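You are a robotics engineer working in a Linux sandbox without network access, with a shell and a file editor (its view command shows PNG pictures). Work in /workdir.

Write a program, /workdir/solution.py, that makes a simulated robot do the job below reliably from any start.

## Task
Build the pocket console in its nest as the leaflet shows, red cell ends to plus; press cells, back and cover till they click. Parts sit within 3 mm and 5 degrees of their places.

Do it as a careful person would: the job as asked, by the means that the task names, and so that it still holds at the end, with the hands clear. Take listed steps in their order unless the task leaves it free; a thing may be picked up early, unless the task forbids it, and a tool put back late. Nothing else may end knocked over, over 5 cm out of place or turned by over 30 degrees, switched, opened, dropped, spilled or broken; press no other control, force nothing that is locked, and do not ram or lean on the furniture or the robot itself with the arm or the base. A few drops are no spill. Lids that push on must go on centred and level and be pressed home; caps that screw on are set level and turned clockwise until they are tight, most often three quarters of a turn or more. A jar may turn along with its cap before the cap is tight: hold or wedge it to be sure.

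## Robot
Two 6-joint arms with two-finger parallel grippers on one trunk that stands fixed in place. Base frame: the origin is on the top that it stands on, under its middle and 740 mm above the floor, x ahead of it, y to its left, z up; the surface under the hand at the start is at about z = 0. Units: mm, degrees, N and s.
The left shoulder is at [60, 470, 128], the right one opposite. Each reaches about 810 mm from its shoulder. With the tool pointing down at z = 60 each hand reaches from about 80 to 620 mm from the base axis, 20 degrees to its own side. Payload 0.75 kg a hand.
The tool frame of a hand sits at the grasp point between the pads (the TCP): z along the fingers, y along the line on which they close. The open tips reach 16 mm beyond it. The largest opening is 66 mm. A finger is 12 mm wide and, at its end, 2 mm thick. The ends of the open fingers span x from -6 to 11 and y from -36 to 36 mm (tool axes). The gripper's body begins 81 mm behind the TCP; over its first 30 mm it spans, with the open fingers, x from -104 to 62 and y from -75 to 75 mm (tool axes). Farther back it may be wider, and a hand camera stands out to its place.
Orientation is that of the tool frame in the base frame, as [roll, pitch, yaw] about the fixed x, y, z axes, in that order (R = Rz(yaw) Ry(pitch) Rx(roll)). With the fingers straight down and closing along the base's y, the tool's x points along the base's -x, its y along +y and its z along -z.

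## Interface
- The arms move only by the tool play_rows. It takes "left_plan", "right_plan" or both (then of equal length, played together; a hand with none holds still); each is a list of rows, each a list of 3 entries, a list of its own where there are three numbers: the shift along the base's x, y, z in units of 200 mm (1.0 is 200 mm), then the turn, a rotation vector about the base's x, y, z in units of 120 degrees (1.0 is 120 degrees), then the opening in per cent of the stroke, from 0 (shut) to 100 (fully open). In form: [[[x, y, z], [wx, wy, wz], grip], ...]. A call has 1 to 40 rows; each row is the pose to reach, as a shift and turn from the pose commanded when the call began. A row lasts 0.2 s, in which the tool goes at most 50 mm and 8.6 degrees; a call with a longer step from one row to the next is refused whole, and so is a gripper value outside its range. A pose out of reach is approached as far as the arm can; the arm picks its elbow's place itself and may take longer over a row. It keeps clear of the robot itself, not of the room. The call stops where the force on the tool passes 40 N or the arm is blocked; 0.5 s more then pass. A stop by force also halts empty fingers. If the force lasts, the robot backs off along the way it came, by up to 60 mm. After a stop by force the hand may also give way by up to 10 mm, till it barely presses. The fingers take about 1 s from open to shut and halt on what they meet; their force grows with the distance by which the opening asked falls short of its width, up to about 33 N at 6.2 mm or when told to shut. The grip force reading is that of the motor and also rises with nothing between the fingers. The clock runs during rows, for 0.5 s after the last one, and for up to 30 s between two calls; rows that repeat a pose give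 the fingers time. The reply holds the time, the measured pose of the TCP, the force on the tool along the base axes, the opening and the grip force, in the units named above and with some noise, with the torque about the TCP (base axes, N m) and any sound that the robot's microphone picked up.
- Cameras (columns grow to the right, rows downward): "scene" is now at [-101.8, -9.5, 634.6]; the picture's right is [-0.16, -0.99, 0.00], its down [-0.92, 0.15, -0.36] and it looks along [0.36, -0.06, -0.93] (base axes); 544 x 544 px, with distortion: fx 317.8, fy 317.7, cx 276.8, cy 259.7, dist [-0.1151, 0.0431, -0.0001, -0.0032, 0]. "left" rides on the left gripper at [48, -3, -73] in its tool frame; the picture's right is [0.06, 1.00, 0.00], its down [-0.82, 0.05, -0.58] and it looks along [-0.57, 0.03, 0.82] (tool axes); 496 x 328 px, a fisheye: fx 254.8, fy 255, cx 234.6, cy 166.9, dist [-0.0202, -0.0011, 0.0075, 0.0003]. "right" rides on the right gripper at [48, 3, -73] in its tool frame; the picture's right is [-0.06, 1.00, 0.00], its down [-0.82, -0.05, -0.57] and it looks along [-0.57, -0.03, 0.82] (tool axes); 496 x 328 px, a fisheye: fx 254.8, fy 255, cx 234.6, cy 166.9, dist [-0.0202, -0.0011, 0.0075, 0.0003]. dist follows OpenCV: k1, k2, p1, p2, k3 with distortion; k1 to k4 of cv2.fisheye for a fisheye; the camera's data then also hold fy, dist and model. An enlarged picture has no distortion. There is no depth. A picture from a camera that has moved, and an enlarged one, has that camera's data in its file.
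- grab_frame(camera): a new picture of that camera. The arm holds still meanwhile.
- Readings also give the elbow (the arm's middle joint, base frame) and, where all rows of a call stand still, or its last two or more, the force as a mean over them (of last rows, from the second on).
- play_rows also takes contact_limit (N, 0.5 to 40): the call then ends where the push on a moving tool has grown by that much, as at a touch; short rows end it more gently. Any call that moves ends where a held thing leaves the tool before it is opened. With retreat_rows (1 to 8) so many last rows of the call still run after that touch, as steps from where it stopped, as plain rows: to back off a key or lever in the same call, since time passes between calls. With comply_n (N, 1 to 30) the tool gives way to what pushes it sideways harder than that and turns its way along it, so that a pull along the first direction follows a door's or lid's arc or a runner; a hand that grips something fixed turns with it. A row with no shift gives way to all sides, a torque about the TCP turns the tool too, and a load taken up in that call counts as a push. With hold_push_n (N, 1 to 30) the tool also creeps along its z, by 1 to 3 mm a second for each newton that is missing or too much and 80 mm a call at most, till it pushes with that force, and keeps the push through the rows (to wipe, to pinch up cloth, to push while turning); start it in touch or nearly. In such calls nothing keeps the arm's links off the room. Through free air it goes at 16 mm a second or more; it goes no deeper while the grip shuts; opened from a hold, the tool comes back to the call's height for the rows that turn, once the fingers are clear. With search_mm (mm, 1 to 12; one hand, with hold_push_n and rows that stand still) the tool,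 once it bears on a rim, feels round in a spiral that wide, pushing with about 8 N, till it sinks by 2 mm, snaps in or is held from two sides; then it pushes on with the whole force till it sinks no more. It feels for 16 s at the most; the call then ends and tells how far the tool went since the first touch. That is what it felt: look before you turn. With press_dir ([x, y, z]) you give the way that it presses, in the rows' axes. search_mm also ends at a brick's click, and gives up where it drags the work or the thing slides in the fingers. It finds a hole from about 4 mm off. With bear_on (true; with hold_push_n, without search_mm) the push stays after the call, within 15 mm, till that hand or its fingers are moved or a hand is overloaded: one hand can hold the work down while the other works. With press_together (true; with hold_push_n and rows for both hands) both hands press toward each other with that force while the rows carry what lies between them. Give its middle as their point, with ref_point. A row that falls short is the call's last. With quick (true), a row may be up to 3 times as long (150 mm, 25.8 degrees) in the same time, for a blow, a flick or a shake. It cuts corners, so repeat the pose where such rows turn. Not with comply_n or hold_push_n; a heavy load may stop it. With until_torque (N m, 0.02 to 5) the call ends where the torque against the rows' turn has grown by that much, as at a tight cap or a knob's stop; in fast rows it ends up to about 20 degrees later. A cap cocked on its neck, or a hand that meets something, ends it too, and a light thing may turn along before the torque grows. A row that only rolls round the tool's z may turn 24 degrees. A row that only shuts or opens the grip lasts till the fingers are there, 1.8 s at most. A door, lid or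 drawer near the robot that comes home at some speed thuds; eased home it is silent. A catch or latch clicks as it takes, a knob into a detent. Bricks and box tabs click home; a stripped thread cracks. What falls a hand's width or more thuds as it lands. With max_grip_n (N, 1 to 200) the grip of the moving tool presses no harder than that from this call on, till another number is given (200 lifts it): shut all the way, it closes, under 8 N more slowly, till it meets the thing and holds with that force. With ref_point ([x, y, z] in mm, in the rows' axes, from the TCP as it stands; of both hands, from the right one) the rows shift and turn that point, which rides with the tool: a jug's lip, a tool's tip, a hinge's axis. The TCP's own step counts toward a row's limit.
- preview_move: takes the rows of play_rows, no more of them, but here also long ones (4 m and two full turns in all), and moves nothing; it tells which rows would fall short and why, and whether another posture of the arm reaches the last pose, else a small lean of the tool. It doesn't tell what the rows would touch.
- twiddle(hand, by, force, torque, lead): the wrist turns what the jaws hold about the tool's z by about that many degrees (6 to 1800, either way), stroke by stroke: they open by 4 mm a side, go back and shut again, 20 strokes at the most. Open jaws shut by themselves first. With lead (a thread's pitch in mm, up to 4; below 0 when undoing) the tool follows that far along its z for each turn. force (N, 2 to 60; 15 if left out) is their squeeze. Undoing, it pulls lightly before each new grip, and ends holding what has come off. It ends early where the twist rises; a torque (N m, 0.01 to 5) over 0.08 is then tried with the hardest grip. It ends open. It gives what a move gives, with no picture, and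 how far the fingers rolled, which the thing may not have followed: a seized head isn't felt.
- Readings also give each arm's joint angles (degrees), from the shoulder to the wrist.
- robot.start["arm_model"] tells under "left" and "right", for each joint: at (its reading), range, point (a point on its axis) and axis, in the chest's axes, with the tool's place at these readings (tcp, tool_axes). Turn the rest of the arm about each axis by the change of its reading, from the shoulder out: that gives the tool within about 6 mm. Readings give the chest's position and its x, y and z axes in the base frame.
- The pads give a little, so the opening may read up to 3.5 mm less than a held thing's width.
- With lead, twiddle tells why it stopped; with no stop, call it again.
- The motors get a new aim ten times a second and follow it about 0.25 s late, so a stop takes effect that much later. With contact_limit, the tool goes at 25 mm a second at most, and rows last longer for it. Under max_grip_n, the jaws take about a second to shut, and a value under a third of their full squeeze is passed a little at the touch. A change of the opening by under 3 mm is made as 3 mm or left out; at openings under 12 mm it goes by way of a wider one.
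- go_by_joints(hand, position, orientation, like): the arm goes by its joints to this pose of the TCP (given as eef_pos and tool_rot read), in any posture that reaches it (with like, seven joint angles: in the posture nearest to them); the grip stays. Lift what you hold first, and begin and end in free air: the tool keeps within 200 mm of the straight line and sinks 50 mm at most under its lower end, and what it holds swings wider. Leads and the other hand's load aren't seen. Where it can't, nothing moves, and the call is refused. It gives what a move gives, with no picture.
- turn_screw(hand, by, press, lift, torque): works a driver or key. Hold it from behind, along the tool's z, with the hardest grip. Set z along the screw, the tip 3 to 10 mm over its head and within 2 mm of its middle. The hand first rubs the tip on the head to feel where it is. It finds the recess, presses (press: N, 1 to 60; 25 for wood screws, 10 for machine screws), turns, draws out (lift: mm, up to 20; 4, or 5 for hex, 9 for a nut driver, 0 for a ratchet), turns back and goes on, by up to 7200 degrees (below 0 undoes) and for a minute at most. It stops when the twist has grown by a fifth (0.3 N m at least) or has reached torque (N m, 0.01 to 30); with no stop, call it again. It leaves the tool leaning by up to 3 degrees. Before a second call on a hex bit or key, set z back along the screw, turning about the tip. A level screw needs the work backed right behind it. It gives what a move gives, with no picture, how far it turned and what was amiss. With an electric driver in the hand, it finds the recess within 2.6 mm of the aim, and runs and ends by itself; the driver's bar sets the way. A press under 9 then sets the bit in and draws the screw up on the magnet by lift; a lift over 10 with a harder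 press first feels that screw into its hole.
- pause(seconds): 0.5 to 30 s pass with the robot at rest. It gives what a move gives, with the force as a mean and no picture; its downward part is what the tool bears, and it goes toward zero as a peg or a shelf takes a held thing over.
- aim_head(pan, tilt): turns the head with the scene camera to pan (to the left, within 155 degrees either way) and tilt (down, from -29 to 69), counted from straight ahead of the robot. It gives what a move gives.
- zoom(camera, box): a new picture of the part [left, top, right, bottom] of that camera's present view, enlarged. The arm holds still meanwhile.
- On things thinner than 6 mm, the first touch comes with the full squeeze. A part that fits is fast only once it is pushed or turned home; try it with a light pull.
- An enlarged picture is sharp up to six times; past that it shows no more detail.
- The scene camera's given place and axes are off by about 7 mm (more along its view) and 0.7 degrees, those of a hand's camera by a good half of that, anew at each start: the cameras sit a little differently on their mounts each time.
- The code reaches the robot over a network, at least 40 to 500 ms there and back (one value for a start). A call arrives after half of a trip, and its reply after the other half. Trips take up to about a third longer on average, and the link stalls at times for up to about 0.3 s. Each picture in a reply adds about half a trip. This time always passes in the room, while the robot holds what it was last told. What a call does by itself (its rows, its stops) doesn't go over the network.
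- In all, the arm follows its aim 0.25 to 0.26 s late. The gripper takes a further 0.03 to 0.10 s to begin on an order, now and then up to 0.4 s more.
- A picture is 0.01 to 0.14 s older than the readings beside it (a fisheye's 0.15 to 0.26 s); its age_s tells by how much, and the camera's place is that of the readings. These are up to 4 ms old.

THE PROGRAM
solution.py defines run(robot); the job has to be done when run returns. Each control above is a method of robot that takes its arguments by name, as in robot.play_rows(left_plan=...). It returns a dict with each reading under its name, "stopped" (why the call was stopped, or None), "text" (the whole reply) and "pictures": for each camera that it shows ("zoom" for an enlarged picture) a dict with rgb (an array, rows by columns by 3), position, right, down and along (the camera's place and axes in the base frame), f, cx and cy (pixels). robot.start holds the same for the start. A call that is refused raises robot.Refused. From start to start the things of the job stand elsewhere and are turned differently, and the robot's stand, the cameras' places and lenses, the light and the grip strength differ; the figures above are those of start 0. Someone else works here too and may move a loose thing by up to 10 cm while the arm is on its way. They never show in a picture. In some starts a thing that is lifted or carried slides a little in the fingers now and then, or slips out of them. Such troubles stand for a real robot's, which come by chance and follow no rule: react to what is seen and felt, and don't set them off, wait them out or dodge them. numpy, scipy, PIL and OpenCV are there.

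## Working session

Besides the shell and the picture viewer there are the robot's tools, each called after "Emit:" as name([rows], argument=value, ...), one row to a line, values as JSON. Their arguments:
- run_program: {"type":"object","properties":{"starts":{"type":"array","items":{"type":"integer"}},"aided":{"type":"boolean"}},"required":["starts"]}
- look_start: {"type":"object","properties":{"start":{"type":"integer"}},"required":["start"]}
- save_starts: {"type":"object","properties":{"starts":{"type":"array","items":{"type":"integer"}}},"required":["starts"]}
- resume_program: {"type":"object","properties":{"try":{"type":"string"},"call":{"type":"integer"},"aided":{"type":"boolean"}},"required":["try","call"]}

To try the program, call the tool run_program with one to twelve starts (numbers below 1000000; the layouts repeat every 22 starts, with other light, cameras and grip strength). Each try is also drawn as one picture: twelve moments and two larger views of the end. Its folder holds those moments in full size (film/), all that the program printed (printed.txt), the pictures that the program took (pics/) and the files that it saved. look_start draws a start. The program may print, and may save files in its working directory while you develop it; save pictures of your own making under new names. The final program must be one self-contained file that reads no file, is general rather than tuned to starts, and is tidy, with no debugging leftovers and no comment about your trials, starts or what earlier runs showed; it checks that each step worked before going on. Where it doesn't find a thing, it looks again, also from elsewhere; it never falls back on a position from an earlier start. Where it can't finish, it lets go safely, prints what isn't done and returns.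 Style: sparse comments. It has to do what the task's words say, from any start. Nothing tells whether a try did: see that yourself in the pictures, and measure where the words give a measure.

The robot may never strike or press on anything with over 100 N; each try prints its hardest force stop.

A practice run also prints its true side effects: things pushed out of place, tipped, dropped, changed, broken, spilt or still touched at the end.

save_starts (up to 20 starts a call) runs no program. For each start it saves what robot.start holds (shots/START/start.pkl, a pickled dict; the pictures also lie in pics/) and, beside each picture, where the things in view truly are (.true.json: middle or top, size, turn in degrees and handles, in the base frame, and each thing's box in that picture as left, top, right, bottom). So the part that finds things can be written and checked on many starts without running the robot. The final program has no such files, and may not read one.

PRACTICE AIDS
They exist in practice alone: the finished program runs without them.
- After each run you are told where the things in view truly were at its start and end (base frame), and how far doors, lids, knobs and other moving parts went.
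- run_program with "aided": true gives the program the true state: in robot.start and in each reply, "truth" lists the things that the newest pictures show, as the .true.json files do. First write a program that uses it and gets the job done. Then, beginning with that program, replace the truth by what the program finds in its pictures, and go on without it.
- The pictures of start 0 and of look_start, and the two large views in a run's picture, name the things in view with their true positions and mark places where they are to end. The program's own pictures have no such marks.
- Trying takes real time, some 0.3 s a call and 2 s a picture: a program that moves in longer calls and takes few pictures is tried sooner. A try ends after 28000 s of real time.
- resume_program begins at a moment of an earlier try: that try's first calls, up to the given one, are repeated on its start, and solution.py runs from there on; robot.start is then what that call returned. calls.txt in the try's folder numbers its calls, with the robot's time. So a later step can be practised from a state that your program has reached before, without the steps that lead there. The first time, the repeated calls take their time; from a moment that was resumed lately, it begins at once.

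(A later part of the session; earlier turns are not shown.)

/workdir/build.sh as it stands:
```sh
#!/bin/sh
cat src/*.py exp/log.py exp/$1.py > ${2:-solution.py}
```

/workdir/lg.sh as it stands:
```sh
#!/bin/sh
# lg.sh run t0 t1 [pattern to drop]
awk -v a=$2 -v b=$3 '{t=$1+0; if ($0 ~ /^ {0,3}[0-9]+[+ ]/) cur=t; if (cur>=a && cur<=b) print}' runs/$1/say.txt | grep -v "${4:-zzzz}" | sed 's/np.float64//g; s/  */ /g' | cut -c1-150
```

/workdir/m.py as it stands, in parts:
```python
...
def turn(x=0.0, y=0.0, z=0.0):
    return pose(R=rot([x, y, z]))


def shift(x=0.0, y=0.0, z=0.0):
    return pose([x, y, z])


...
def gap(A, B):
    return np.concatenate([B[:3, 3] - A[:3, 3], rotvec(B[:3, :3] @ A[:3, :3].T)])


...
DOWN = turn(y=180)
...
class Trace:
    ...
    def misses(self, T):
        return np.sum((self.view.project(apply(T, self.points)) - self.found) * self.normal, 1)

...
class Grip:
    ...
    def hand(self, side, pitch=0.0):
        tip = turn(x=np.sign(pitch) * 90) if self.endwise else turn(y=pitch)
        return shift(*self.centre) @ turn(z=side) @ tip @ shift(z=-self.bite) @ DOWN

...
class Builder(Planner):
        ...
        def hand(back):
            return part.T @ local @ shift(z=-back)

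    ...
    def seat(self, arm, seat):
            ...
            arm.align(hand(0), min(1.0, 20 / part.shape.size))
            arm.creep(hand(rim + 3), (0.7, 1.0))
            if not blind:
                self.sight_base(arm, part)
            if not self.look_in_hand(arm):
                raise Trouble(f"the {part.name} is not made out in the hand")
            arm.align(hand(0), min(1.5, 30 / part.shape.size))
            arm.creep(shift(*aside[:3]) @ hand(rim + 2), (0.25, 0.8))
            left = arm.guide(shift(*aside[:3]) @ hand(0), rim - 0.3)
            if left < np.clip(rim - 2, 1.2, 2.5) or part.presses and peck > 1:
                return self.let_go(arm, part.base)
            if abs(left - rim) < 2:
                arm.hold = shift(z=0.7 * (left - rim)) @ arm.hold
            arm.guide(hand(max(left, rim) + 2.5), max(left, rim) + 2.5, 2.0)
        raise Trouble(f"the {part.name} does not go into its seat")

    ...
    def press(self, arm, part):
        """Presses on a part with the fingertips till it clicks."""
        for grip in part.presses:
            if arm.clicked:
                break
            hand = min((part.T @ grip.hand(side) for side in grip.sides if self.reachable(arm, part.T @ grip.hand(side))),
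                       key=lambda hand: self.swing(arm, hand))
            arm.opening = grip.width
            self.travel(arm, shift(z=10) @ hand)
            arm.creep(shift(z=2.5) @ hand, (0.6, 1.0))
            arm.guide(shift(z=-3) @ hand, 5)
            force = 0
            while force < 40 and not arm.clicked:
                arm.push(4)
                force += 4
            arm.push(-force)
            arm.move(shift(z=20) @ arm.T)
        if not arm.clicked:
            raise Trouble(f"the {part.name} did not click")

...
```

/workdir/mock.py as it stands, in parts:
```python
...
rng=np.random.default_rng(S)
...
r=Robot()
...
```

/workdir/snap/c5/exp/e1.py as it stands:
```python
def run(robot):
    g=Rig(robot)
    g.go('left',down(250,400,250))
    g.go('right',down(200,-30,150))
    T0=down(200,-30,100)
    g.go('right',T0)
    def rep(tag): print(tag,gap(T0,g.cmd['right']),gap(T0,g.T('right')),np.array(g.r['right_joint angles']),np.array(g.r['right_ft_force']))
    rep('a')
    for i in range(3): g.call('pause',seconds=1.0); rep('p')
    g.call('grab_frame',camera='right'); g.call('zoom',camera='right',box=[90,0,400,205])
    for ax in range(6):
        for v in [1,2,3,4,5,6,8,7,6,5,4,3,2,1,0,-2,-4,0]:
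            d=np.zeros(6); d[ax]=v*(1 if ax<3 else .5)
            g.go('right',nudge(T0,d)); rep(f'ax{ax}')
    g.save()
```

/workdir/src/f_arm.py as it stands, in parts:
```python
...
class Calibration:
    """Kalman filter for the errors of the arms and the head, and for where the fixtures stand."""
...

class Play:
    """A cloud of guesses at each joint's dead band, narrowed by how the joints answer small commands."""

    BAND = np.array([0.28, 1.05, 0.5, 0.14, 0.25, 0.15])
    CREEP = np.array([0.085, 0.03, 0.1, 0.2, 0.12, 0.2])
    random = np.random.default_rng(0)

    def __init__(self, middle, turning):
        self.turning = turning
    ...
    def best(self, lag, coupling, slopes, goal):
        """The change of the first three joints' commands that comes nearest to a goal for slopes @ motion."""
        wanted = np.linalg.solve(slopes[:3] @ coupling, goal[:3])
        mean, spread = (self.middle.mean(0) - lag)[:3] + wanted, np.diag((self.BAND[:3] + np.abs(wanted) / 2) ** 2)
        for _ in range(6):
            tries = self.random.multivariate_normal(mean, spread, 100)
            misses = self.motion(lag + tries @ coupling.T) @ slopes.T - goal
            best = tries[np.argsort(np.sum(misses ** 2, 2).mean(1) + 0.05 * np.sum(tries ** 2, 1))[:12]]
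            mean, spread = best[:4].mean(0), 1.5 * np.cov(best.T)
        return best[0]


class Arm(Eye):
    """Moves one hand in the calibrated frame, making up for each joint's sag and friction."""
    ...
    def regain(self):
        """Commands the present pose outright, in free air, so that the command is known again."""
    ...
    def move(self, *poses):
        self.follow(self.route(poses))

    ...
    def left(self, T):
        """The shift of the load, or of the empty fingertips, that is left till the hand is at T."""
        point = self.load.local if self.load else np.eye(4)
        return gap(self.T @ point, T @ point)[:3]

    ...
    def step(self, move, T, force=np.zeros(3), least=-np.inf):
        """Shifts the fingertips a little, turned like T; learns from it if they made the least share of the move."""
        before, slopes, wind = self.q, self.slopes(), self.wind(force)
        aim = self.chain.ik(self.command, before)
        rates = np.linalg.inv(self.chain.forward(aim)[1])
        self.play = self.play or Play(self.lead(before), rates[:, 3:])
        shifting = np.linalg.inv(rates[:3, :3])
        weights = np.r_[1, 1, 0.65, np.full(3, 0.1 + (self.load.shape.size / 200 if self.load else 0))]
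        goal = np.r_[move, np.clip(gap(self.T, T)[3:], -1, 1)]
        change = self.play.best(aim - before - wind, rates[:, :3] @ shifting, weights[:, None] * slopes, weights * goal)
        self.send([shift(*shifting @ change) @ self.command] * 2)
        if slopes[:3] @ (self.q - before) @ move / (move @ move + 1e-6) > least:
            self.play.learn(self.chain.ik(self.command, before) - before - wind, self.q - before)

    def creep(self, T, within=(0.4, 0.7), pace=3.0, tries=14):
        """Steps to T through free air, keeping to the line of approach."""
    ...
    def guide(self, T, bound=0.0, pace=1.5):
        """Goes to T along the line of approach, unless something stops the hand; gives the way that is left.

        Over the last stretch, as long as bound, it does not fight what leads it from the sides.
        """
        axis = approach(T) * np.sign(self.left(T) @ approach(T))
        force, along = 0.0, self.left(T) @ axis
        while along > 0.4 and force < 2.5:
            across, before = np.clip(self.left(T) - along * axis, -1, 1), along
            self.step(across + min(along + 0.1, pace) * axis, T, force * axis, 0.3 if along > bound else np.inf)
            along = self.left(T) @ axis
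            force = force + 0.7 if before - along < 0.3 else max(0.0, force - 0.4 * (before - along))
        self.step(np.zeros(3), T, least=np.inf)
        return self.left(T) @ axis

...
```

```bash
cd /workdir && python - <<'E'
def rep(a,b):
    global s
    assert s.count(a)==1,(s.count(a),a); s=s.replace(a,b)
p='src/f_arm.py'; s=open(p).read()
rep("best = tries[np.argsort(np.sum(misses ** 2, 2).mean(1) + 0.05 * np.sum(tries ** 2, 1))[:12]]",
    "cost = np.sum(misses.mean(1) ** 2 + KK[0] * misses.var(1), 1) + KK[1] * np.sum(tries ** 2, 1)\n            best = tries[np.argsort(cost)[:12]]")
rep("weights = np.r_[1, 1, 0.65,","weights = np.r_[1, 1, KK[2],")
rep("class Play:","KK=[1,.05,.65,1.5,0.3]\nclass Play:")
rep("0.3 if along > bound else np.inf","KK[4]")
open(p,'w').write(s)
E
cat > tc3.py <<'E'
np.set_printoptions(precision=2,suppress=True,linewidth=200)
r.solid=False
cal=Calibration()
for K in eval(sys.argv[4]):
  KK[:]=K; R=[]
  for name,P,n in (('right',(170,-30,26),30),('right',(140,-265,14),8),('right',(100,-330,14),8),('left',(170,-30,34),14)):
    arm=Arm(r,name,cal); arm.regain(); a=r.A[name]
    for k in range(n):
        a.bias=rng.normal(size=6)*[.03,.1,.07,.03,.05,.05]; a.band=np.array([.28,1.05,.5,.14,.25,.15])*(1+rng.normal(size=6)*[.15,.07,.12,.12,.15,.12])
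        T=shift(*P)@shift(*rng.uniform(-20,20,2))@turn(z=rng.uniform(-70,70))@DOWN
        arm.move(shift(z=25)@T); arm.move(shift(z=12.4)@T); tr=[gap(T,arm.T)]
        rd=arm.read
        def read(x): rd(x); tr.append(gap(T,arm.T))
        arm.read=read
        arm.creep(shift(z=8.4)@T,(.7,1.0)); arm.creep(shift(z=7.4)@T,(.25,.8)); n1=len(tr); h=arm.guide(shift(z=3)@T,0,KK[3]); arm.read=rd; tr=np.array(tr)
        z=np.minimum.accumulate(tr[:,2])-1e-6*np.arange(len(tr)); lat=np.hypot(*[np.interp(-5.4,-z,tr[:,i]) for i in (0,1)])
        R.append([n1,len(tr)-n1,lat,lat>.55,h>1,h<-1,np.linalg.norm(tr[-1,3:5])])
  print(K,np.mean(R,0),flush=True)
print('n creep, n guide, lat, >.55, false, over, tilt')
E
(OMP_NUM_THREADS=1 python mock.py 8 m.py tc3.py "[[1,.05,.65,1.5,.3],[.3,.05,.65,1.5,.3],[.3,.15,1,1.5,.3],[1,.05,1,1.5,.3],[.3,.05,.65,1.5,-9]]" > o1.txt &  OMP_NUM_THREADS=1 python mock.py 5 m.py tc3.py "[[1,.05,.65,1.0,.3],[.5,.1,.8,1.0,.3],[.5,.1,.8,2.0,.3],[.1,.3,.8,1.5,.3],[.5,.1,.8,1.2,0]]" > o2.txt; wait; cat o1.txt o2.txt)
```

```text
[1, 0.05, 0.65, 1.5, 0.3] [6.58 5.   0.31 0.08 0.   0.07 0.48]
[0.3, 0.05, 0.65, 1.5, 0.3] [6.62 4.63 0.29 0.12 0.   0.07 0.46]
[0.3, 0.15, 1, 1.5, 0.3] [7.38 4.67 0.28 0.08 0.   0.03 0.47]
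[1, 0.05, 1, 1.5, 0.3] [8.52 4.82 0.32 0.13 0.   0.   0.51]
[0.3, 0.05, 0.65, 1.5, -9] [6.62 4.65 0.3  0.07 0.   0.07 0.45]
n creep, n guide, lat, >.55, false, over, tilt
[1, 0.05, 0.65, 1.0, 0.3] [7.92 8.23 0.38 0.22 0.18 0.03 0.43]
[0.5, 0.1, 0.8, 1.0, 0.3] [6.77 6.35 0.33 0.13 0.   0.   0.49]
[0.5, 0.1, 0.8, 2.0, 0.3] [7.18 3.73 0.33 0.12 0.   0.07 0.45]
[0.1, 0.3, 0.8, 1.5, 0.3] [7.28 4.53 0.32 0.13 0.   0.02 0.59]
[0.5, 0.1, 0.8, 1.2, 0] [7.18 5.43 0.32 0.13 0.   0.03 0.46]
n creep, n guide, lat, >.55, false, over, tilt
```

```bash
cd /workdir && python - <<'E'
def rep(a,b):
    global s
    assert s.count(a)==1,(s.count(a),a); s=s.replace(a,b)
p='src/f_arm.py'; s=open(p).read()
rep("KK[0] * misses.var(1), 1) + KK[1] *","0.4 * misses.var(1), 1) + 0.1 *")
rep("KK[2]","0.85")
rep("KK=[1,.05,.65,1.5,0.3]\n","")
rep('''            across, before = np.clip(self.left(T) - along * axis, -1, 1), along
            self.step(across + min(along + 0.1, pace) * axis, T, force * axis, KK[4])
''','''            across, before = np.clip(self.left(T) - along * axis, -1.2, 1.2), along
            if along < bound:
                across *= max(0.0, 1 - 0.5 / (np.linalg.norm(across) + 1e-6))
            self.step(across + min(along + 0.1, pace) * axis, T, force * axis, 0.2)
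''')
rep("Over the last stretch, as long as bound, it does not fight what leads it from the sides.","Over the last stretch, as long as bound, it lets itself be led a little to the side.")
open(p,'w').write(s)
p='src/j_job.py'; s=open(p).read()
rep("left = arm.guide(shift(*aside[:3]) @ hand(0), rim - 0.3)","left = arm.guide(shift(*aside[:3]) @ hand(0), rim - 0.8)")
rep('''            force = 0
            while force < 40 and not arm.clicked:
''','''            force, spot = 0, arm.T
            while force < 36 and not arm.clicked and np.linalg.norm(arm.left(spot)[:2]) < 3:
''')
open(p,'w').write(s)
E
./build.sh e1 m.py && OMP_NUM_THREADS=1 timeout 560 python mock.py 8 m.py | tail -n 3;  grep -E "guide|SITS|!!|GAVE|push|fit_in" mockrun/8/say.txt | sed 's/  */ /g'| cut -c1-140 | head -30
```

```text
sim 317 real 40
cross key [ 0.  0.  0.  0.  0. -0.]; left shoulder key [0. 0. 0. 0. 0. 0.]; right shoulder key [ 0.2 -1.4  1.7 -0.   0.  -0.4]; oval pad [0. 0. 0. 0. 0. 0.]; round pad [0. 0. 0. 0. 0. 0.];  52+6 #25 guide <122.1 -272.7 12.0 l157> [5] -> -0.18 [0.01 0.16 0.18] [-0.1 -0.4 0.3]
 59+3 #26 guide <122.1 -273.0 16.6 l158> [3] -> -0.26 [-0.24 -0.32 -0.26] [ 1.5 0.2 -0.2]
 78+8 #31 guide <167.5 -79.8 24.3 l161> [7] -> 4.89 [-0.82 -1.07 -4.89] [-0.2 0.4 0.3]
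 86+3 #31 guide <167.5 -79.8 32.2 l161> [3] -> 0.39 [-0.53 -0.92 0.39] [ 0.7 0.1 -0.1]
 95+9 #33 guide <167.6 -79.5 24.1 l160> [8] -> -0.29 [0.07 0.35 0.29] [0.5 0.5 0.4]
 SITS cross key True [-0.02 0.21 -0.26 0.17 -0. -0. ] [0.89, 0.89]
 0+114#37 fit_in cross key [64] -> None
 120+6 #39 guide <87.6 -230.3 14.7 l180> [5] -> -0.14 [0.05 0.08 0.14] [ 0. -0.2 -0.3]
 127+3 #40 guide <87.6 -230.6 19.3 l180> [3] -> 0.17 [ 0.08 -0.25 0.17] [ 1. -0.2 0.1]
 142+12 #45 guide <198.3 21.4 26.5 l180> [11] -> 0.19 [-0.07 0.27 -0.19] [-1.1 0.2 0.5]
 SITS left shoulder key True [-0.03 -0.04 -0.01 0.04 0.02 0. ] [0.97, 0.98]
 114+52 #49 fit_in left shoulder key [39] -> None
 173+5 #51 guide <86.5 -294.0 14.7 l180> [5] -> -0.27 [-0. 0.44 0.27] [-0.1 0.3 -0.1]
 180+3 #52 guide <86.7 -294.1 19.5 l179> [3] -> -0.51 [-0.27 -0.84 -0.51] [ 1.1 -0.1 0.1]
 197+9 #57 guide <198.2 -82.3 26.6 l179> [8] -> -0.14 [0.11 1.01 0.14] [-0.5 0.4 0.5]
 SITS right shoulder key True [ 0.13 -1.02 1.24 0.01 -0.07 -0.38] [0.98, 0.98]
 166+51 #61 fit_in right shoulder key [38] -> None
 224+5 #63 guide <134.5 -323.2 13.4 l180> [5] -> -0.37 [0.17 0.23 0.37] [-0.5 0.4 0.3]
 231+3 #64 guide <134.3 -323.5 17.9 l179> [3] -> 0.10 [ 0.01 -0.58 0.1 ] [ 0.8 -0.5 -0.1]
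 251+7 #69 guide <175.9 19.1 27.9 l179> [6] -> 0.16 [-0.02 -0.19 -0.16] [-0.4 -0.2 0. ]
 SITS oval pad True [-0.06 0.04 -0.23 0.03 -0.01 -0.02] [1.0, 1.0]
 217+51 #73 fit_in oval pad [37] -> None
 276+5 #75 guide <190.4 -326.2 13.8 l180> [5] -> -0.05 [-0.16 -0.13 0.05] [ 0.4 -0.1 -0.1]
 283+3 #76 guide <190.8 -326.3 18.8 l180> [3] -> -0.11 [-0.51 -0.54 -0.11] [ 0.7 -0.6 -0. ]
 298+5 #81 guide <167.6 -80.1 28.3 l180> [5] -> 0.23 [ 0.09 0.1 -0.23] [-0.8 0.1 0.3]
 SITS round pad True [-0.02 -0.01 -0.03 0.07 0.09 -0.01] [0.95, 0.95]
 268+46 #85 fit_in round pad [32] -> None
```

```bash
cd /workdir && sed -i "s/^MODES=.*/MODES={17:mapping,5:lambda r:some(r,['board','cell']),8:lambda r:some(r,['cross','shoulder','pad']),7:lambda r:some(r,['back','cover']),13:lambda r:some(r,['cross','shoulder','round pad'])}/" exp/e1.py && ./build.sh e1
```

```text
(no output)
```

Emit:
run_program(starts=[17,5,8,7,13])

```text
start 17: the program ran to its end; ended at 172 s after 844 calls; force stops 0; side effects: none; picture: runs/019_start17/film.png
truly, at the start (base frame, mm): screen module middle [192.0, -219.0, 14.0], turned -90.0 degrees; small speaker middle [65.0, -349.0, 11.0], turned -17.0 degrees; cross keycap middle [69.0, -187.0, 10.0], turned 8.0 degrees; round orange keycap middle [188.0, -159.0, 6.0], turned -12.0 degrees; round teal keycap middle [112.0, -186.0, 10.0], turned -180.0 degrees; shoulder keycap middle [90.0, -231.0, 15.0], turned -90.0 degrees; shoulder keycap middle [90.0, -295.0, 15.0], turned -90.0 degrees; round contact pad middle [194.0, -325.0, 13.0], turned -90.0 degrees; oval contact pad middle [138.0, -323.0, 13.0], turned -90.0 degrees; console main board middle [134.0, 199.0, 20.0], turned -100.0 degrees; small cell middle [69.0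, 163.0, 14.0], turned -100.0 degrees; small cell middle [38.0, 168.0, 14.0], turned -100.0 degrees; console back middle [207.0, 186.0, 12.0], turned -100.0 degrees; battery cover middle [69.0, 256.0, 15.0], turned -100.0 degrees; pocket console leaflet middle [429.0, -36.0, 133.0], turned -93.0 degrees; console face middle [170.0, -30.0, 29.0], turned -90.0 degrees
truly, at the end (base frame, mm): screen module middle [192.0, -219.0, 14.0], turned -90.0 degrees; small speaker middle [65.0, -349.0, 11.0], turned -17.0 degrees; cross keycap middle [69.0, -187.0, 10.0], turned 8.0 degrees; round orange keycap middle [188.0, -159.0, 6.0], turned -12.0 degrees; round teal keycap middle [112.0, -186.0, 10.0], turned -180.0 degrees; shoulder keycap middle [90.0, -231.0, 15.0], turned -90.0 degrees; shoulder keycap middle [90.0, -295.0, 15.0], turned -90.0 degrees; round contact pad middle [194.0, -325.0, 13.0], turned -90.0 degrees; oval contact pad middle [138.0, -323.0, 13.0], turned -90.0 degrees; console main board middle [134.0, 199.0, 20.0], turned -100.0 degrees; small cell middle [69.0, 163.0, 14.0], turned -100.0 degrees; small cell middle [38.0, 168.0, 14.0], turned -100.0 degrees; console back middle [207.0, 186.0, 12.0], turned -100.0 degrees; battery cover middle [69.0, 256.0, 15.0], turned -100.0 degrees; pocket console leaflet middle [429.0, -36.0, 133.0], turned -93.0 degrees; key tray middle [140.0, -265.0, 15.0], turned -90.0 degrees

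start 5: the program ran to its end; ended at 503 s after 450 calls; force stops 1, the hardest at 52 N; side effects: console cell1 is still touched; picture: runs/019_start5/film.png
truly, at the start (base frame, mm): screen module middle [188.0, -221.0, 14.0], turned -90.0 degrees; small speaker middle [170.0, -167.0, 9.0], turned -175.0 degrees; cross keycap middle [191.0, -281.0, 16.0], turned -90.0 degrees; round orange keycap middle [223.0, -163.0, 6.0], turned 91.0 degrees; round teal keycap middle [70.0, -345.0, 10.0], turned -14.0 degrees; shoulder keycap middle [86.0, -233.0, 15.0], turned -90.0 degrees; shoulder keycap middle [86.0, -297.0, 15.0], turned -90.0 degrees; round contact pad middle [191.0, -327.0, 13.0], turned -90.0 degrees; oval contact pad middle [135.0, -325.0, 13.0], turned -90.0 degrees; console main board middle [157.0, 199.0, 20.0], turned -90.0 degrees; small cell middle [99.0, 152.0, 14.0], turned -90.0 degrees; small cell middle [67.0, 152.0, 14.0], turned -90.0 degrees; console back middle [231.0, 199.0, 12.0], turned -90.0 degrees; battery cover middle [83.0, 244.0, 15.0], turned -90.0 degrees; pocket console leaflet middle [430.0, -27.0, 133.0], turned -87.0 degrees; console face middle [170.0, -30.0, 29.0], turned -90.0 degrees
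truly, at the end (base frame, mm): screen module middle [188.0, -221.0, 14.0], turned -90.0 degrees; small speaker middle [170.0, -167.0, 9.0], turned -175.0 degrees; cross keycap middle [191.0, -281.0, 16.0], turned -90.0 degrees; round orange keycap middle [223.0, -163.0, 6.0], turned 91.0 degrees; round teal keycap middle [70.0, -345.0, 10.0], turned -14.0 degrees; shoulder keycap middle [86.0, -233.0, 15.0], turned -90.0 degrees; shoulder keycap middle [86.0, -297.0, 15.0], turned -90.0 degrees; round contact pad middle [191.0, -327.0, 13.0], turned -90.0 degrees; oval contact pad middle [135.0, -325.0, 13.0], turned -90.0 degrees; console main board middle [155.0, 220.0, 21.0], turned -61.0 degrees; small cell middle [166.0, 226.0, 25.0], turned -60.0 degrees; small cell middle [195.0, 331.0, 179.0], turned 0.0 degrees; console back middle [231.0, 198.0, 12.0], turned -90.0 degrees; battery cover middle [82.0, 243.0, 15.0], turned -88.0 degrees; key tray middle [137.0, -267.0, 15.0], turned -90.0 degrees; board tray middle [155.0, 198.0, 15.0], turned -90.0 degrees
gave up board the board was not gripped
gave up far cell there is no way to take hold of the far cell
gave up near cell the left arm was stopped: stopped in row 3 (left hand): the force on the tool passed its limit at 52 N (the readings are from after the stop); the commanded pose is now the measured one

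start 8: the program ran to its end; ended at 1675 s after 1207 calls; force stops 0; side effects: none; picture: runs/019_start8/film.png
truly, at the start (base frame, mm): screen module middle [190.0, -220.0, 14.0], turned -91.0 degrees; small speaker middle [125.0, -177.0, 12.0], turned -76.0 degrees; cross keycap middle [121.0, -273.0, 10.0], turned -162.0 degrees; round orange keycap middle [87.0, -180.0, 10.0], turned 112.0 degrees; round teal keycap middle [61.0, -305.0, 10.0], turned -154.0 degrees; shoulder keycap middle [88.0, -230.0, 15.0], turned -91.0 degrees; shoulder keycap middle [87.0, -294.0, 15.0], turned -91.0 degrees; round contact pad middle [191.0, -326.0, 13.0], turned -91.0 degrees; oval contact pad middle [135.0, -323.0, 13.0], turned -91.0 degrees; console main board middle [137.0, 198.0, 20.0], turned -85.0 degrees; small cell middle [83.0, 147.0, 14.0], turned -85.0 degrees; small cell middle [51.0, 143.0, 14.0], turned -85.0 degrees; console back middle [210.0, 205.0, 12.0], turned -85.0 degrees; battery cover middle [59.0, 237.0, 15.0], turned -85.0 degrees; pocket console leaflet middle [417.0, -77.0, 133.0], turned -81.0 degrees; console face middle [170.0, -30.0, 29.0], turned -90.0 degrees
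truly, at the end (base frame, mm): screen module middle [190.0, -220.0, 14.0], turned -91.0 degrees; small speaker middle [125.0, -178.0, 12.0], turned -76.0 degrees; cross keycap middle [169.0, -74.0, 35.0], turned 64.0 degrees; round orange keycap middle [113.0, -208.0, 10.0], turned 110.0 degrees; round teal keycap middle [61.0, -305.0, 10.0], turned -154.0 degrees; shoulder keycap middle [99.0, -330.0, 9.0], turned -120.0 degrees; shoulder keycap middle [109.0, -265.0, 9.0], turned -118.0 degrees; round contact pad middle [100.0, -140.0, 3.0], turned -48.0 degrees; oval contact pad middle [173.0, 18.0, 25.0], turned 121.0 degrees; console main board middle [137.0, 198.0, 20.0], turned -85.0 degrees; small cell middle [83.0, 147.0, 14.0], turned -85.0 degrees; small cell middle [51.0, 143.0, 14.0], turned -85.0 degrees; console back middle [210.0, 205.0, 12.0], turned -85.0 degrees; battery cover middle [59.0, 237.0, 15.0], turned -85.0 degrees; key tray middle [138.0, -265.0, 15.0], turned -91.0 degrees; board tray middle [135.0, 198.0, 15.0], turned -85.0 degrees
gave up cross key the cross key is not made out in the hand
gave up left shoulder key the left shoulder key is not where it was
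gave up right shoulder key there is no way to take hold of the right shoulder key
gave up oval pad the fingers did not get round the oval pad
gave up round pad the right arm was stopped: stopped in row 5 (right hand): the held thing left the tool; the commanded pose is now the measured one

start 7: the program ran to its end; ended at 290 s after 295 calls; force stops 0; side effects: none; picture: runs/019_start7/film.png
truly, at the start (base frame, mm): screen module middle [192.0, -219.0, 14.0], turned -90.0 degrees; small speaker middle [111.0, -178.0, 12.0], turned 36.0 degrees; cross keycap middle [57.0, -213.0, 14.0], turned 53.0 degrees; round orange keycap middle [239.0, -187.0, 6.0], turned -69.0 degrees; round teal keycap middle [65.0, -290.0, 10.0], turned -79.0 degrees; shoulder keycap middle [90.0, -231.0, 15.0], turned -90.0 degrees; shoulder keycap middle [90.0, -295.0, 15.0], turned -90.0 degrees; round contact pad middle [194.0, -325.0, 13.0], turned -90.0 degrees; oval contact pad middle [138.0, -323.0, 13.0], turned -90.0 degrees; console main board middle [151.0, 212.0, 20.0], turned -107.0 degrees; small cell middle [82.0, 185.0, 14.0], turned -107.0 degrees; small cell middle [52.0, 195.0, 14.0], turned -107.0 degrees; console back middle [227.0, 172.0, 12.0], turned 78.0 degrees; battery cover middle [94.0, 278.0, 15.0], turned -107.0 degrees; pocket console leaflet middle [426.0, -77.0, 133.0], turned -92.0 degrees; console face middle [170.0, -30.0, 29.0], turned -90.0 degrees
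truly, at the end (base frame, mm): screen module middle [192.0, -219.0, 14.0], turned -90.0 degrees; small speaker middle [111.0, -178.0, 12.0], turned 36.0 degrees; cross keycap middle [57.0, -213.0, 14.0], turned 53.0 degrees; round orange keycap middle [239.0, -187.0, 6.0], turned -69.0 degrees; round teal keycap middle [65.0, -290.0, 10.0], turned -79.0 degrees; shoulder keycap middle [90.0, -231.0, 15.0], turned -90.0 degrees; shoulder keycap middle [90.0, -295.0, 15.0], turned -90.0 degrees; round contact pad middle [194.0, -325.0, 13.0], turned -90.0 degrees; oval contact pad middle [138.0, -323.0, 13.0], turned -90.0 degrees; console main board middle [151.0, 211.0, 20.0], turned -107.0 degrees; small cell middle [82.0, 185.0, 14.0], turned -107.0 degrees; small cell middle [52.0, 194.0, 14.0], turned -107.0 degrees; console back middle [221.0, 172.0, 12.0], turned 79.0 degrees; battery cover middle [219.0, 172.0, 24.0], turned 79.0 degrees; key tray middle [140.0, -265.0, 15.0], turned -90.0 degrees; board tray middle [150.0, 212.0, 15.0], turned -107.0 degrees
gave up back there is no way to take hold of the back
gave up cover the cover does not stay in its seat

start 13: the program ran to its end; ended at 1030 s after 894 calls; force stops 0; side effects: none; picture: runs/019_start13/film.png
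truly, at the start (base frame, mm): screen module middle [178.0, -218.0, 14.0], turned -87.0 degrees; small speaker middle [52.0, -194.0, 8.0], turned 113.0 degrees; cross keycap middle [111.0, -179.0, 14.0], turned 145.0 degrees; round orange keycap middle [126.0, -248.0, 16.0], turned -87.0 degrees; round teal keycap middle [181.0, -297.0, 10.0], turned 2.0 degrees; shoulder keycap middle [76.0, -235.0, 15.0], turned -87.0 degrees; shoulder keycap middle [80.0, -299.0, 15.0], turned -87.0 degrees; round contact pad middle [186.0, -323.0, 13.0], turned -87.0 degrees; oval contact pad middle [130.0, -324.0, 13.0], turned -87.0 degrees; console main board middle [150.0, 211.0, 20.0], turned -111.0 degrees; small cell middle [80.0, 189.0, 14.0], turned -111.0 degrees; small cell middle [50.0, 200.0, 14.0], turned -111.0 degrees; console back middle [219.0, 184.0, 12.0], turned -111.0 degrees; battery cover middle [98.0, 280.0, 15.0], turned -111.0 degrees; yellow cloth middle [289.0, 487.0, 16.0], its own corners [[265.0, 555.0, 1.0], [214.0, 472.0, 1.0], [344.0, 367.0, 1.0], [384.0, 545.0, 1.0]], 34% lying open; orange t-shirt middle [299.0, -530.0, 30.0], its own corners (two of the hem, then the upper outer ends) [[221.0, -509.0, 2.0], [288.0, -559.0, 5.0], [286.0, -615.0, 1.0], [243.0, -441.0, 1.0]], the middle of its top edge [396.0, -555.0, 9.0], 18% lying open
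truly, at the end (base frame, mm): screen module middle [178.0, -217.0, 14.0], turned -87.0 degrees; small speaker middle [52.0, -194.0, 8.0], turned 113.0 degrees; cross keycap middle [98.0, -267.0, 10.0], turned 174.0 degrees; round orange keycap middle [125.0, -248.0, 16.0], turned -87.0 degrees; round teal keycap middle [181.0, -297.0, 10.0], turned 1.0 degrees; shoulder keycap middle [198.0, 22.0, 27.0], turned -90.0 degrees; shoulder keycap middle [198.0, -82.0, 27.0], turned -90.0 degrees; round contact pad middle [169.0, -83.0, 25.0], turned 0.0 degrees; oval contact pad middle [130.0, -324.0, 13.0], turned -87.0 degrees; console main board middle [150.0, 211.0, 20.0], turned -111.0 degrees; small cell middle [80.0, 189.0, 14.0], turned -111.0 degrees; small cell middle [50.0, 200.0, 14.0], turned -111.0 degrees; console back middle [219.0, 184.0, 12.0], turned -111.0 degrees; battery cover middle [98.0, 280.0, 15.0], turned -111.0 degrees; key tray middle [128.0, -266.0, 15.0], turned -87.0 degrees; board tray middle [149.0, 211.0, 15.0], turned -111.0 degrees
gave up cross key the cross key does not go into its seat
gave up round pad the round pad does not stay in its seat
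```

```bash
cd /workdir; grep WALL runs/019_start*/say.txt | tr '\n' ' '; echo; ./lg.sh 019_start5 0 200 "obs\|look_round\|align" | head -40; echo;  ./lg.sh 019_start7 0 100 "obs\|look_round\|align" | head -30
```

```text
runs/019_start13/say.txt:     WALL 451 cpu 28 runs/019_start13/say.txt:     WALL 630 cpu 34 runs/019_start13/say.txt:     WALL 791 cpu 39 runs/019_start13/say.txt:     WALL 952 cpu 44 runs/019_start5/say.txt:     WALL 293 cpu 17 runs/019_start5/say.txt:     WALL 474 cpu 33 runs/019_start5/say.txt:     WALL 506 cpu 35 runs/019_start7/say.txt:     WALL 55 cpu 8 runs/019_start7/say.txt:     WALL 274 cpu 14 runs/019_start8/say.txt:     WALL 938 cpu 35 runs/019_start8/say.txt:     WALL 1298 cpu 45 runs/019_start8/say.txt:     WALL 1421 cpu 56 runs/019_start8/say.txt:     WALL 1552 cpu 60 runs/019_start8/say.txt:     WALL 1862 cpu 72 
start 5 /workdir/runs/019_start5
 8+27 #13 calibrate left [8] -> None
 35+0 #13 choose_grasp left board [0] -> (grip48/0.8 <0.0 0.0 -1.0 l180> 56)
 42+3 #15 creep <164.7 196.0 19.6 l180> [3] -> None [ 0.13 0.41 -0.32] [ 0.1 0.1 -0.2]
 44+6 #15 guide <164.7 196.0 13.6 l180> [6] -> -0.01 [ 0.42 -0.48 0.01] [ 0. 0.2 -0.2]
 in hand #16 True [0.93, 0.93] [ 2.3 -0.15 0.07 0.31 -0.02 0.07] at [ 1.91 -0.14 -6.3 ] hold z -6.37 w 47.1
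 52+3 #16 guide <165.2 194.0 18.5 l180> [3] -> -0.31 [-0.14 1.5 -0.31] [-0.2 -0.1 -0.1]
 35+22 #16 pick left board [16] -> None
 in hand #17 True [0.93, 0.93] [ 0.01 -0.01 0.02 -0.25 0.02 -0.07] at [ 1.92 -0.14 -6.28] hold z -6.37 w 47.1
 in hand #20 True [0.92, 0.92] [-0.04 -0.02 -0.01 -0.05 0.02 0. ] at [ 1.88 -0.16 -6.29] hold z -6.37 w 47.1
 64+2 #20 creep <176.5 -34.4 39.0 l180> [2] -> None [-0.15 0.18 0.22] [-0.3 0. -0. ]
 in hand #21 True [0.91, 0.92] [ 0. -0. -0.11 0.24 0.12 0.06] at [ 1.88 -0.16 -6.4 ] hold z -6.37 w 47.1
 66+8 #21 creep <176.6 -34.4 37.9 l180> [8] -> None [-0.11 -0.21 -0.18] [-0.7 -0.3 0.1]
 74+10 #21 guide <176.6 -34.4 30.7 l180> [10] -> 0.59 [ 0.43 -0.79 -0.59] [-0.3 -0.2 0.1]
 86+3 #21 creep <176.3 -33.6 38.1 l180> [3] -> None [-0.04 0.97 1.31] [-0.4 -0.2 -0.1]
 84+6 #21 let_go left face [5] -> None
 56+34 #21 seat left <0.0 0.0 32.0 l0> [28] -> None
 91+6 #25 sits left board [2] -> False
 SITS board False [ 0.99 -0.66 1.75 0.13 0.19 0.04] [0.9, 0.91]
 0+96 #25 attempt board [56] -> False
 101+22 #32 calibrate right [6] -> None
 123+6 #36 sits right board [2] -> False
 SITS board False [ 1.04 -0.33 1.32 -0.14 -1.07 0.1 ] [0.8, 0.79]
 130+0 #36 choose_grasp right board [0] -> (grip48/0.8 <0.0 0.0 -1.0 l180> 52)
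 138+4 #38 creep <176.4 -33.9 38.2 l179> [4] -> None [ 0.17 0.28 -0.39] [ 0.4 -0.2 0.2]
 142+9 #38 guide <176.5 -33.9 32.2 l179> [9] -> 0.50 [-0.26 -0.7 -0.5 ] [-0.4 0.1 0.2]
 130+25 #38 pick right board [17] -> !! the board was not gripped
 96+59 #38 attempt board [26] -> !! the board was not gripped
 155+1 #38 recover right [1] -> None
 157+15 #44 study board [176.41 -33.94 38.57] [4] -> True
 157+15 #44 locate board [4] -> None
 171+7 #48 sits right board [2] -> False
 SITS board False [-0.26 0.02 1.85 0.72 0.71 -0.67] [0.75, 0.75]
 179+0 #48 choose_grasp right board [0] -> (grip48/0.8 <0.0 0.0 -1.0 l180> 56)
 184+3 #50 creep <175.4 -33.1 38.5 l179> [3] -> None [0.32 0.32 0.29] [-0.3 0.1 -0.4]
 187+4 #50 guide <175.4 -33.1 32.5 l179> [4] -> -0.10 [-0.19 -0.06 0.1 ] [ 0. 0. -0.3]
 in hand #51 True [0.84, 0.85] [ 0.49 -0.15 0.05 0.41 0.05 -0.72] at [ 0.48 -0.16 -6.39] hold z -6.44 w 47.1
 192+5 #51 guide <173.7 -32.7 37.1 l179> [5] -> -0.13 [-1.44 0.07 -0.13] [0.6 0.3 0.6]
 179+20 #51 pick right board [16] -> None
 in hand #52 True [0.93, 0.93] [-0.01 0.01 0.1 0.39 0.09 0.03] at [ 0.47 -0.15 -6.29] hold z -6.44 w 47.1

start 7 /workdir/runs/019_start7
 9+29 #13 calibrate left [8] -> None
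 37+0 #13 choose_grasp left back [0] -> (grip57.8/10 <0.0 0.0 8.0 l180> 66)
 37+6 #15 pick left back [1] -> !! the back is not where it was
 0+43 #15 attempt back [11] -> !! the back is not where it was
 43+2 #15 recover left [1] -> None
 45+13 #21 study back [218.78 190.84 12.65] [3] -> True
 45+13 #21 locate back [3] -> None
 58+0 #21 choose_grasp left back [0] -> !! there is no way to take hold of the back
 58+0 #21 pick left back [0] -> !! there is no way to take hold of the back
 45+13 #21 attempt back [3] -> !! there is no way to take hold of the back
 58+3 #21 recover left [1] -> None
 62+0 #21 choose_grasp left back [0] -> !! there is no way to take hold of the back
 62+0 #21 pick left back [0] -> !! there is no way to take hold of the back
 62+0 #21 attempt back [0] -> !! there is no way to take hold of the back
 62+2 #21 recover left [1] -> None
 WALL 55 cpu 8
 0+63 #21 fit_in back [17] -> !! there is no way to take hold of the back
GAVE UP back there is no way to take hold of the back
 63+0 #21 choose_grasp left cover [0] -> (grip46.4/5.7 <0.0 0.0 4.4 l180> 54)
 70+1 #23 creep <89.9 276.6 22.4 l179> [1] -> None [-0.36 -0.42 -1.17] [ 0.4 0. -0. ]
 72+5 #23 guide <89.9 276.6 16.4 l179> [5] -> -0.52 [-0.12 -0.77 0.52] [ 0.2 -0. -0.2]
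 in hand #24 True [0.87, 0.87] [ 0.95 -0.03 0.24 0.22 0.86 -0.34] at [ 1.72 -0.03 0.51] hold z 0.27 w 45.9
 78+4 #24 guide <89.9 278.7 20.6 l179> [4] -> -1.58 [ 0.36 0.57 -1.58] [-0.9 -0.2 0.1]
 63+21 #24 pick left cover [14] -> None
 in hand #25 True [0.76, 0.8] [ 0.13 -0.03 0.03 -0.05 -0.47 -0.02] at [ 1.85 -0.06 0.54] hold z 0.27 w 45.9
 in hand #28 True [0.75, 0.75] [ 0.09 0.01 -0.08 0.17 0.16 -0.02] at [ 1.93 -0.05 0.46] hold z 0.27 w 45.9
 95+5 #28 creep <223.7 170.0 28.7 l180> [5] -> None [0.16 0.11 0.29] [-0.3 -0.1 -0.1]
 in hand #31 True [0.76, 0.77] [-0.01 0.04 0.04 -0.12 -0.19 -0.01] at [ 1.93 -0. 0.5 ] hold z 0.27 w 45.9
 100+2 #31 creep <223.4 169.7 27.6 l179> [2] -> None [-0.11 0.04 -0.55] [ 0.3 -0.2 -0.1]
```

```bash
cd /workdir && ./lg.sh 019_start13 0 420 "obs\|look_round\|align\|creep\|choose" | head -100
```

```text
start 13 /workdir/runs/019_start13
 14+28 #17 calibrate right [6] -> None
 14+44 #23 study cross key [ 116.73 -190.09 9.87] [9] -> True
 0+58 #23 locate cross key [13] -> None
 84+5 #25 guide <115.2 -180.5 15.6 l147> [4] -> 0.18 [ 0.55 0.4 -0.05] [-0.4 0.1 -0.1]
 in hand #26 True [0.63, 0.65, 0.65, 0.65] [-0.9 -0.15 -0.07 0.54 -1.02 2.75] at [-2.23 -0.17 2.34] hold z 2.41 w 24.1
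 90+4 #26 guide <114.8 -182.4 19.7 l147> [3] -> -1.09 [-2.69 -1.53 -1.88] [ 1.1 -0.1 -0. ]
 58+38 #26 pick right cross key [16] -> None
 in hand #27 True [0.75, 0.75] [-0.1 -0.01 0.09 0.28 -1.14 -0.44] at [-2.33 -0.18 2.43] hold z 2.41 w 24.1
 96+0 #27 resting right cross key [0] -> <93.7 -202.3 3.8 l0>
 102+9 #28 guide <93.6 -204.1 12.1 l168> [8] -> 0.58 [ 0.07 -0.43 -0.58] [-0.5 -0. -0. ]
 111+9 #28 let_go right key tray [6] -> None
 96+24 #28 set_down right [16] -> None
 0+120#28 attempt cross key [45] -> None
 120+19 #34 study cross key [ 93.61 -201.93 9.82] [4] -> True
 120+19 #34 locate cross key [4] -> None
 157+5 #36 guide <94.7 -202.6 11.7 l161> [4] -> -1.03 [-1.12 0.97 1.03] [-0.5 0. 0.2]
 in hand #37 True [0.35, 0.68, 0.66, 0.66] [-2.43 -0.1 0.01 0.35 -0.78 -0.51] at [-2.23 -0.1 1.33] hold z 1.32 w 24.3
 164+4 #37 guide <96.9 -205.1 14.3 l161> [3] -> -1.17 [-0.6 -1.55 -1.17] [ 1.2 -0.2 -0. ]
 139+30 #37 pick right cross key [16] -> None
 in hand #38 True [0.66, 0.66, 0.67, 0.67] [ 0.01 -0.02 -0. -0.13 0.07 -0.65] at [-2.22 -0.12 1.33] hold z 1.32 w 24.3
 169+0 #38 resting right cross key [0] -> <93.9 -202.2 3.6 l0>
 175+10 #39 guide <93.8 -204.8 9.6 l160> [9] -> 0.76 [ 0.23 -2.21 -0.76] [-0.8 0.1 -0. ]
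 185+10 #39 let_go right key tray [7] -> None
 169+26 #39 set_down right [18] -> None
 120+75 #39 attempt cross key [38] -> None
 195+20 #45 study cross key [ 93.64 -200.1 9.83] [4] -> True
 195+20 #45 locate cross key [4] -> None
 232+6 #47 guide <94.8 -201.2 11.6 l161> [5] -> -0.79 [ 1.15 -0.27 0.79] [0.2 0.2 0.2]
 in hand #48 True [0.38, 0.65, 0.66, 0.66] [-1.87 -0.05 -0.01 -0.54 -0.79 -2.05] at [ 0.07 -0.04 1.39] hold z 1.4 w 23.8
 240+4 #48 guide <94.2 -201.3 15.2 l161> [3] -> -2.17 [-1.04 -1.45 -2.17] [ 1.1 -0.1 -0. ]
 215+31 #48 pick right cross key [16] -> None
 in hand #49 True [0.63, 0.63, 0.63, 0.63] [-0. -0.02 0.02 -0.8 0.02 -2.64] at [ 0.07 -0.07 1.41] hold z 1.4 w 23.8
 in hand #51 True [0.58, 0.58, 0.6, 0.6] [ 0.03 -0. -0.02 -0.07 0.11 -0.2 ] at [ 0.1 -0.07 1.39] hold z 1.4 w 23.8
 in hand #53 True [0.61, 0.61, 0.61, 0.61] [ 0. 0.01 -0. 1.14 -0.05 3.48] at [ 0.11 -0.06 1.39] hold z 1.4 w 23.8
 262+8 #53 guide <172.5 -80.7 23.4 l161> [7] -> 5.78 [-0.32 -2.02 -5.78] [-1.6 0.5 0.5]
 270+4 #53 guide <172.5 -80.7 31.6 l161> [3] -> 0.11 [-0.02 -1.21 0.11] [-0.4 0.2 0.2]
 in hand #55 True [0.6, 0.6, 0.58, 0.58] [-0.23 -0.02 0.27 0.3 1.6 2.2 ] at [-0.12 -0.08 1.66] hold z 1.67 w 23.8
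 281+8 #55 guide <172.5 -81.0 23.5 l159> [7] -> 6.49 [ 1.08 -0.61 -6.49] [-0.7 0. 0.2]
 290+3 #55 guide <172.5 -81.0 32.5 l159> [3] -> -0.41 [-0.01 0.11 -0.41] [ 0.2 -0.4 0.2]
 in hand #57 True [0.59, 0.64, 0.64, 0.64] [ 0.53 -0.01 -0.61 0.85 0.17 3.19] at [ 0.41 -0.09 1.05] hold z 1.05 w 23.8
 307+12 #57 guide <172.5 -80.7 23.1 l159> [10] -> 6.93 [ 0.49 -0.41 -6.93] [-1. 0.6 -0. ]
 318+6 #57 guide <172.4 -80.3 32.6 l159> [5] -> -0.38 [ 0.92 1.43 -0.38] [ 0.3 0.2 -0.1]
 in hand #59 True [0.65, 0.67, 0.64, 0.64] [ 0.14 0.06 -0.63 -1.78 0.61 -1.21] at [ 0.55 -0.03 0.41] hold z 0.42 w 23.7
 331+8 #59 guide <172.8 -79.4 22.6 l158> [7] -> 6.02 [-0.79 -2.59 -6.02] [-1.3 0.3 0.3]
 339+4 #59 guide <172.5 -79.8 31.1 l158> [3] -> -0.90 [-0.1 -2.82 -0.9 ] [-0.2 0. 0.1]
 in hand #61 True [0.55, 0.55, 0.62, 0.6] [-0.31 -0.05 0.41 -0.14 -0.19 1.6 ] at [ 0.25 -0.08 0.83] hold z 0.85 w 23.7
 358+8 #61 guide <171.9 -80.4 22.8 l158> [7] -> 7.87 [-1.12 -2.84 -7.87] [-1.2 0.5 -0.1]
 366+4 #61 guide <172.4 -80.4 33.2 l158> [3] -> -0.67 [ 0.25 -1.66 -0.67] [-0. -0. -0.1]
 in hand #63 True [0.64, 0.6, 0.63, 0.63] [-0.13 0.03 -0.04 -1.18 0.52 -0.17] at [ 0.12 -0.04 0.78] hold z 0.85 w 23.7
 378+7 #63 guide <172.7 -80.8 22.7 l158> [6] -> 6.81 [-0.55 -4.02 -6.81] [-0.6 -0.5 -0.6]
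 385+3 #63 guide <172.3 -80.5 32.1 l158> [3] -> -0.99 [-0.5 -3.59 -0.99] [ 0.4 -1. -0.7]
 in hand #65 True [0.55, 0.55, 0.58, 0.56] [ 0.33 0.04 -1.07 0.6 2.27 1.13] at [ 0.44 -0.01 -0.28] hold z -0.35 w 23.7
 410+7 #65 guide <172.2 -79.3 21.9 l155> [6] -> 6.65 [-0.51 -1.58 -6.65] [-2. 0.5 0.3]
 417+2 #65 guide <172.3 -79.8 31.1 l155> [2] -> -1.53 [-1.17 -3.43 -1.53] [-1.2 0.4 -0.1]
 246+174#65 seat right <-3.0 -50.0 16.7 l0> [139] -> !! the cross key does not go into its seat
 195+224#65 attempt cross key [159] -> !! the cross key does not go into its seat
 419+33 #66 recover right [23] -> None
 WALL 451 cpu 28
 0+453#66 fit_in cross key [265] -> !! the cross key does not go into its seat
GAVE UP cross key the cross key does not go into its seat
```

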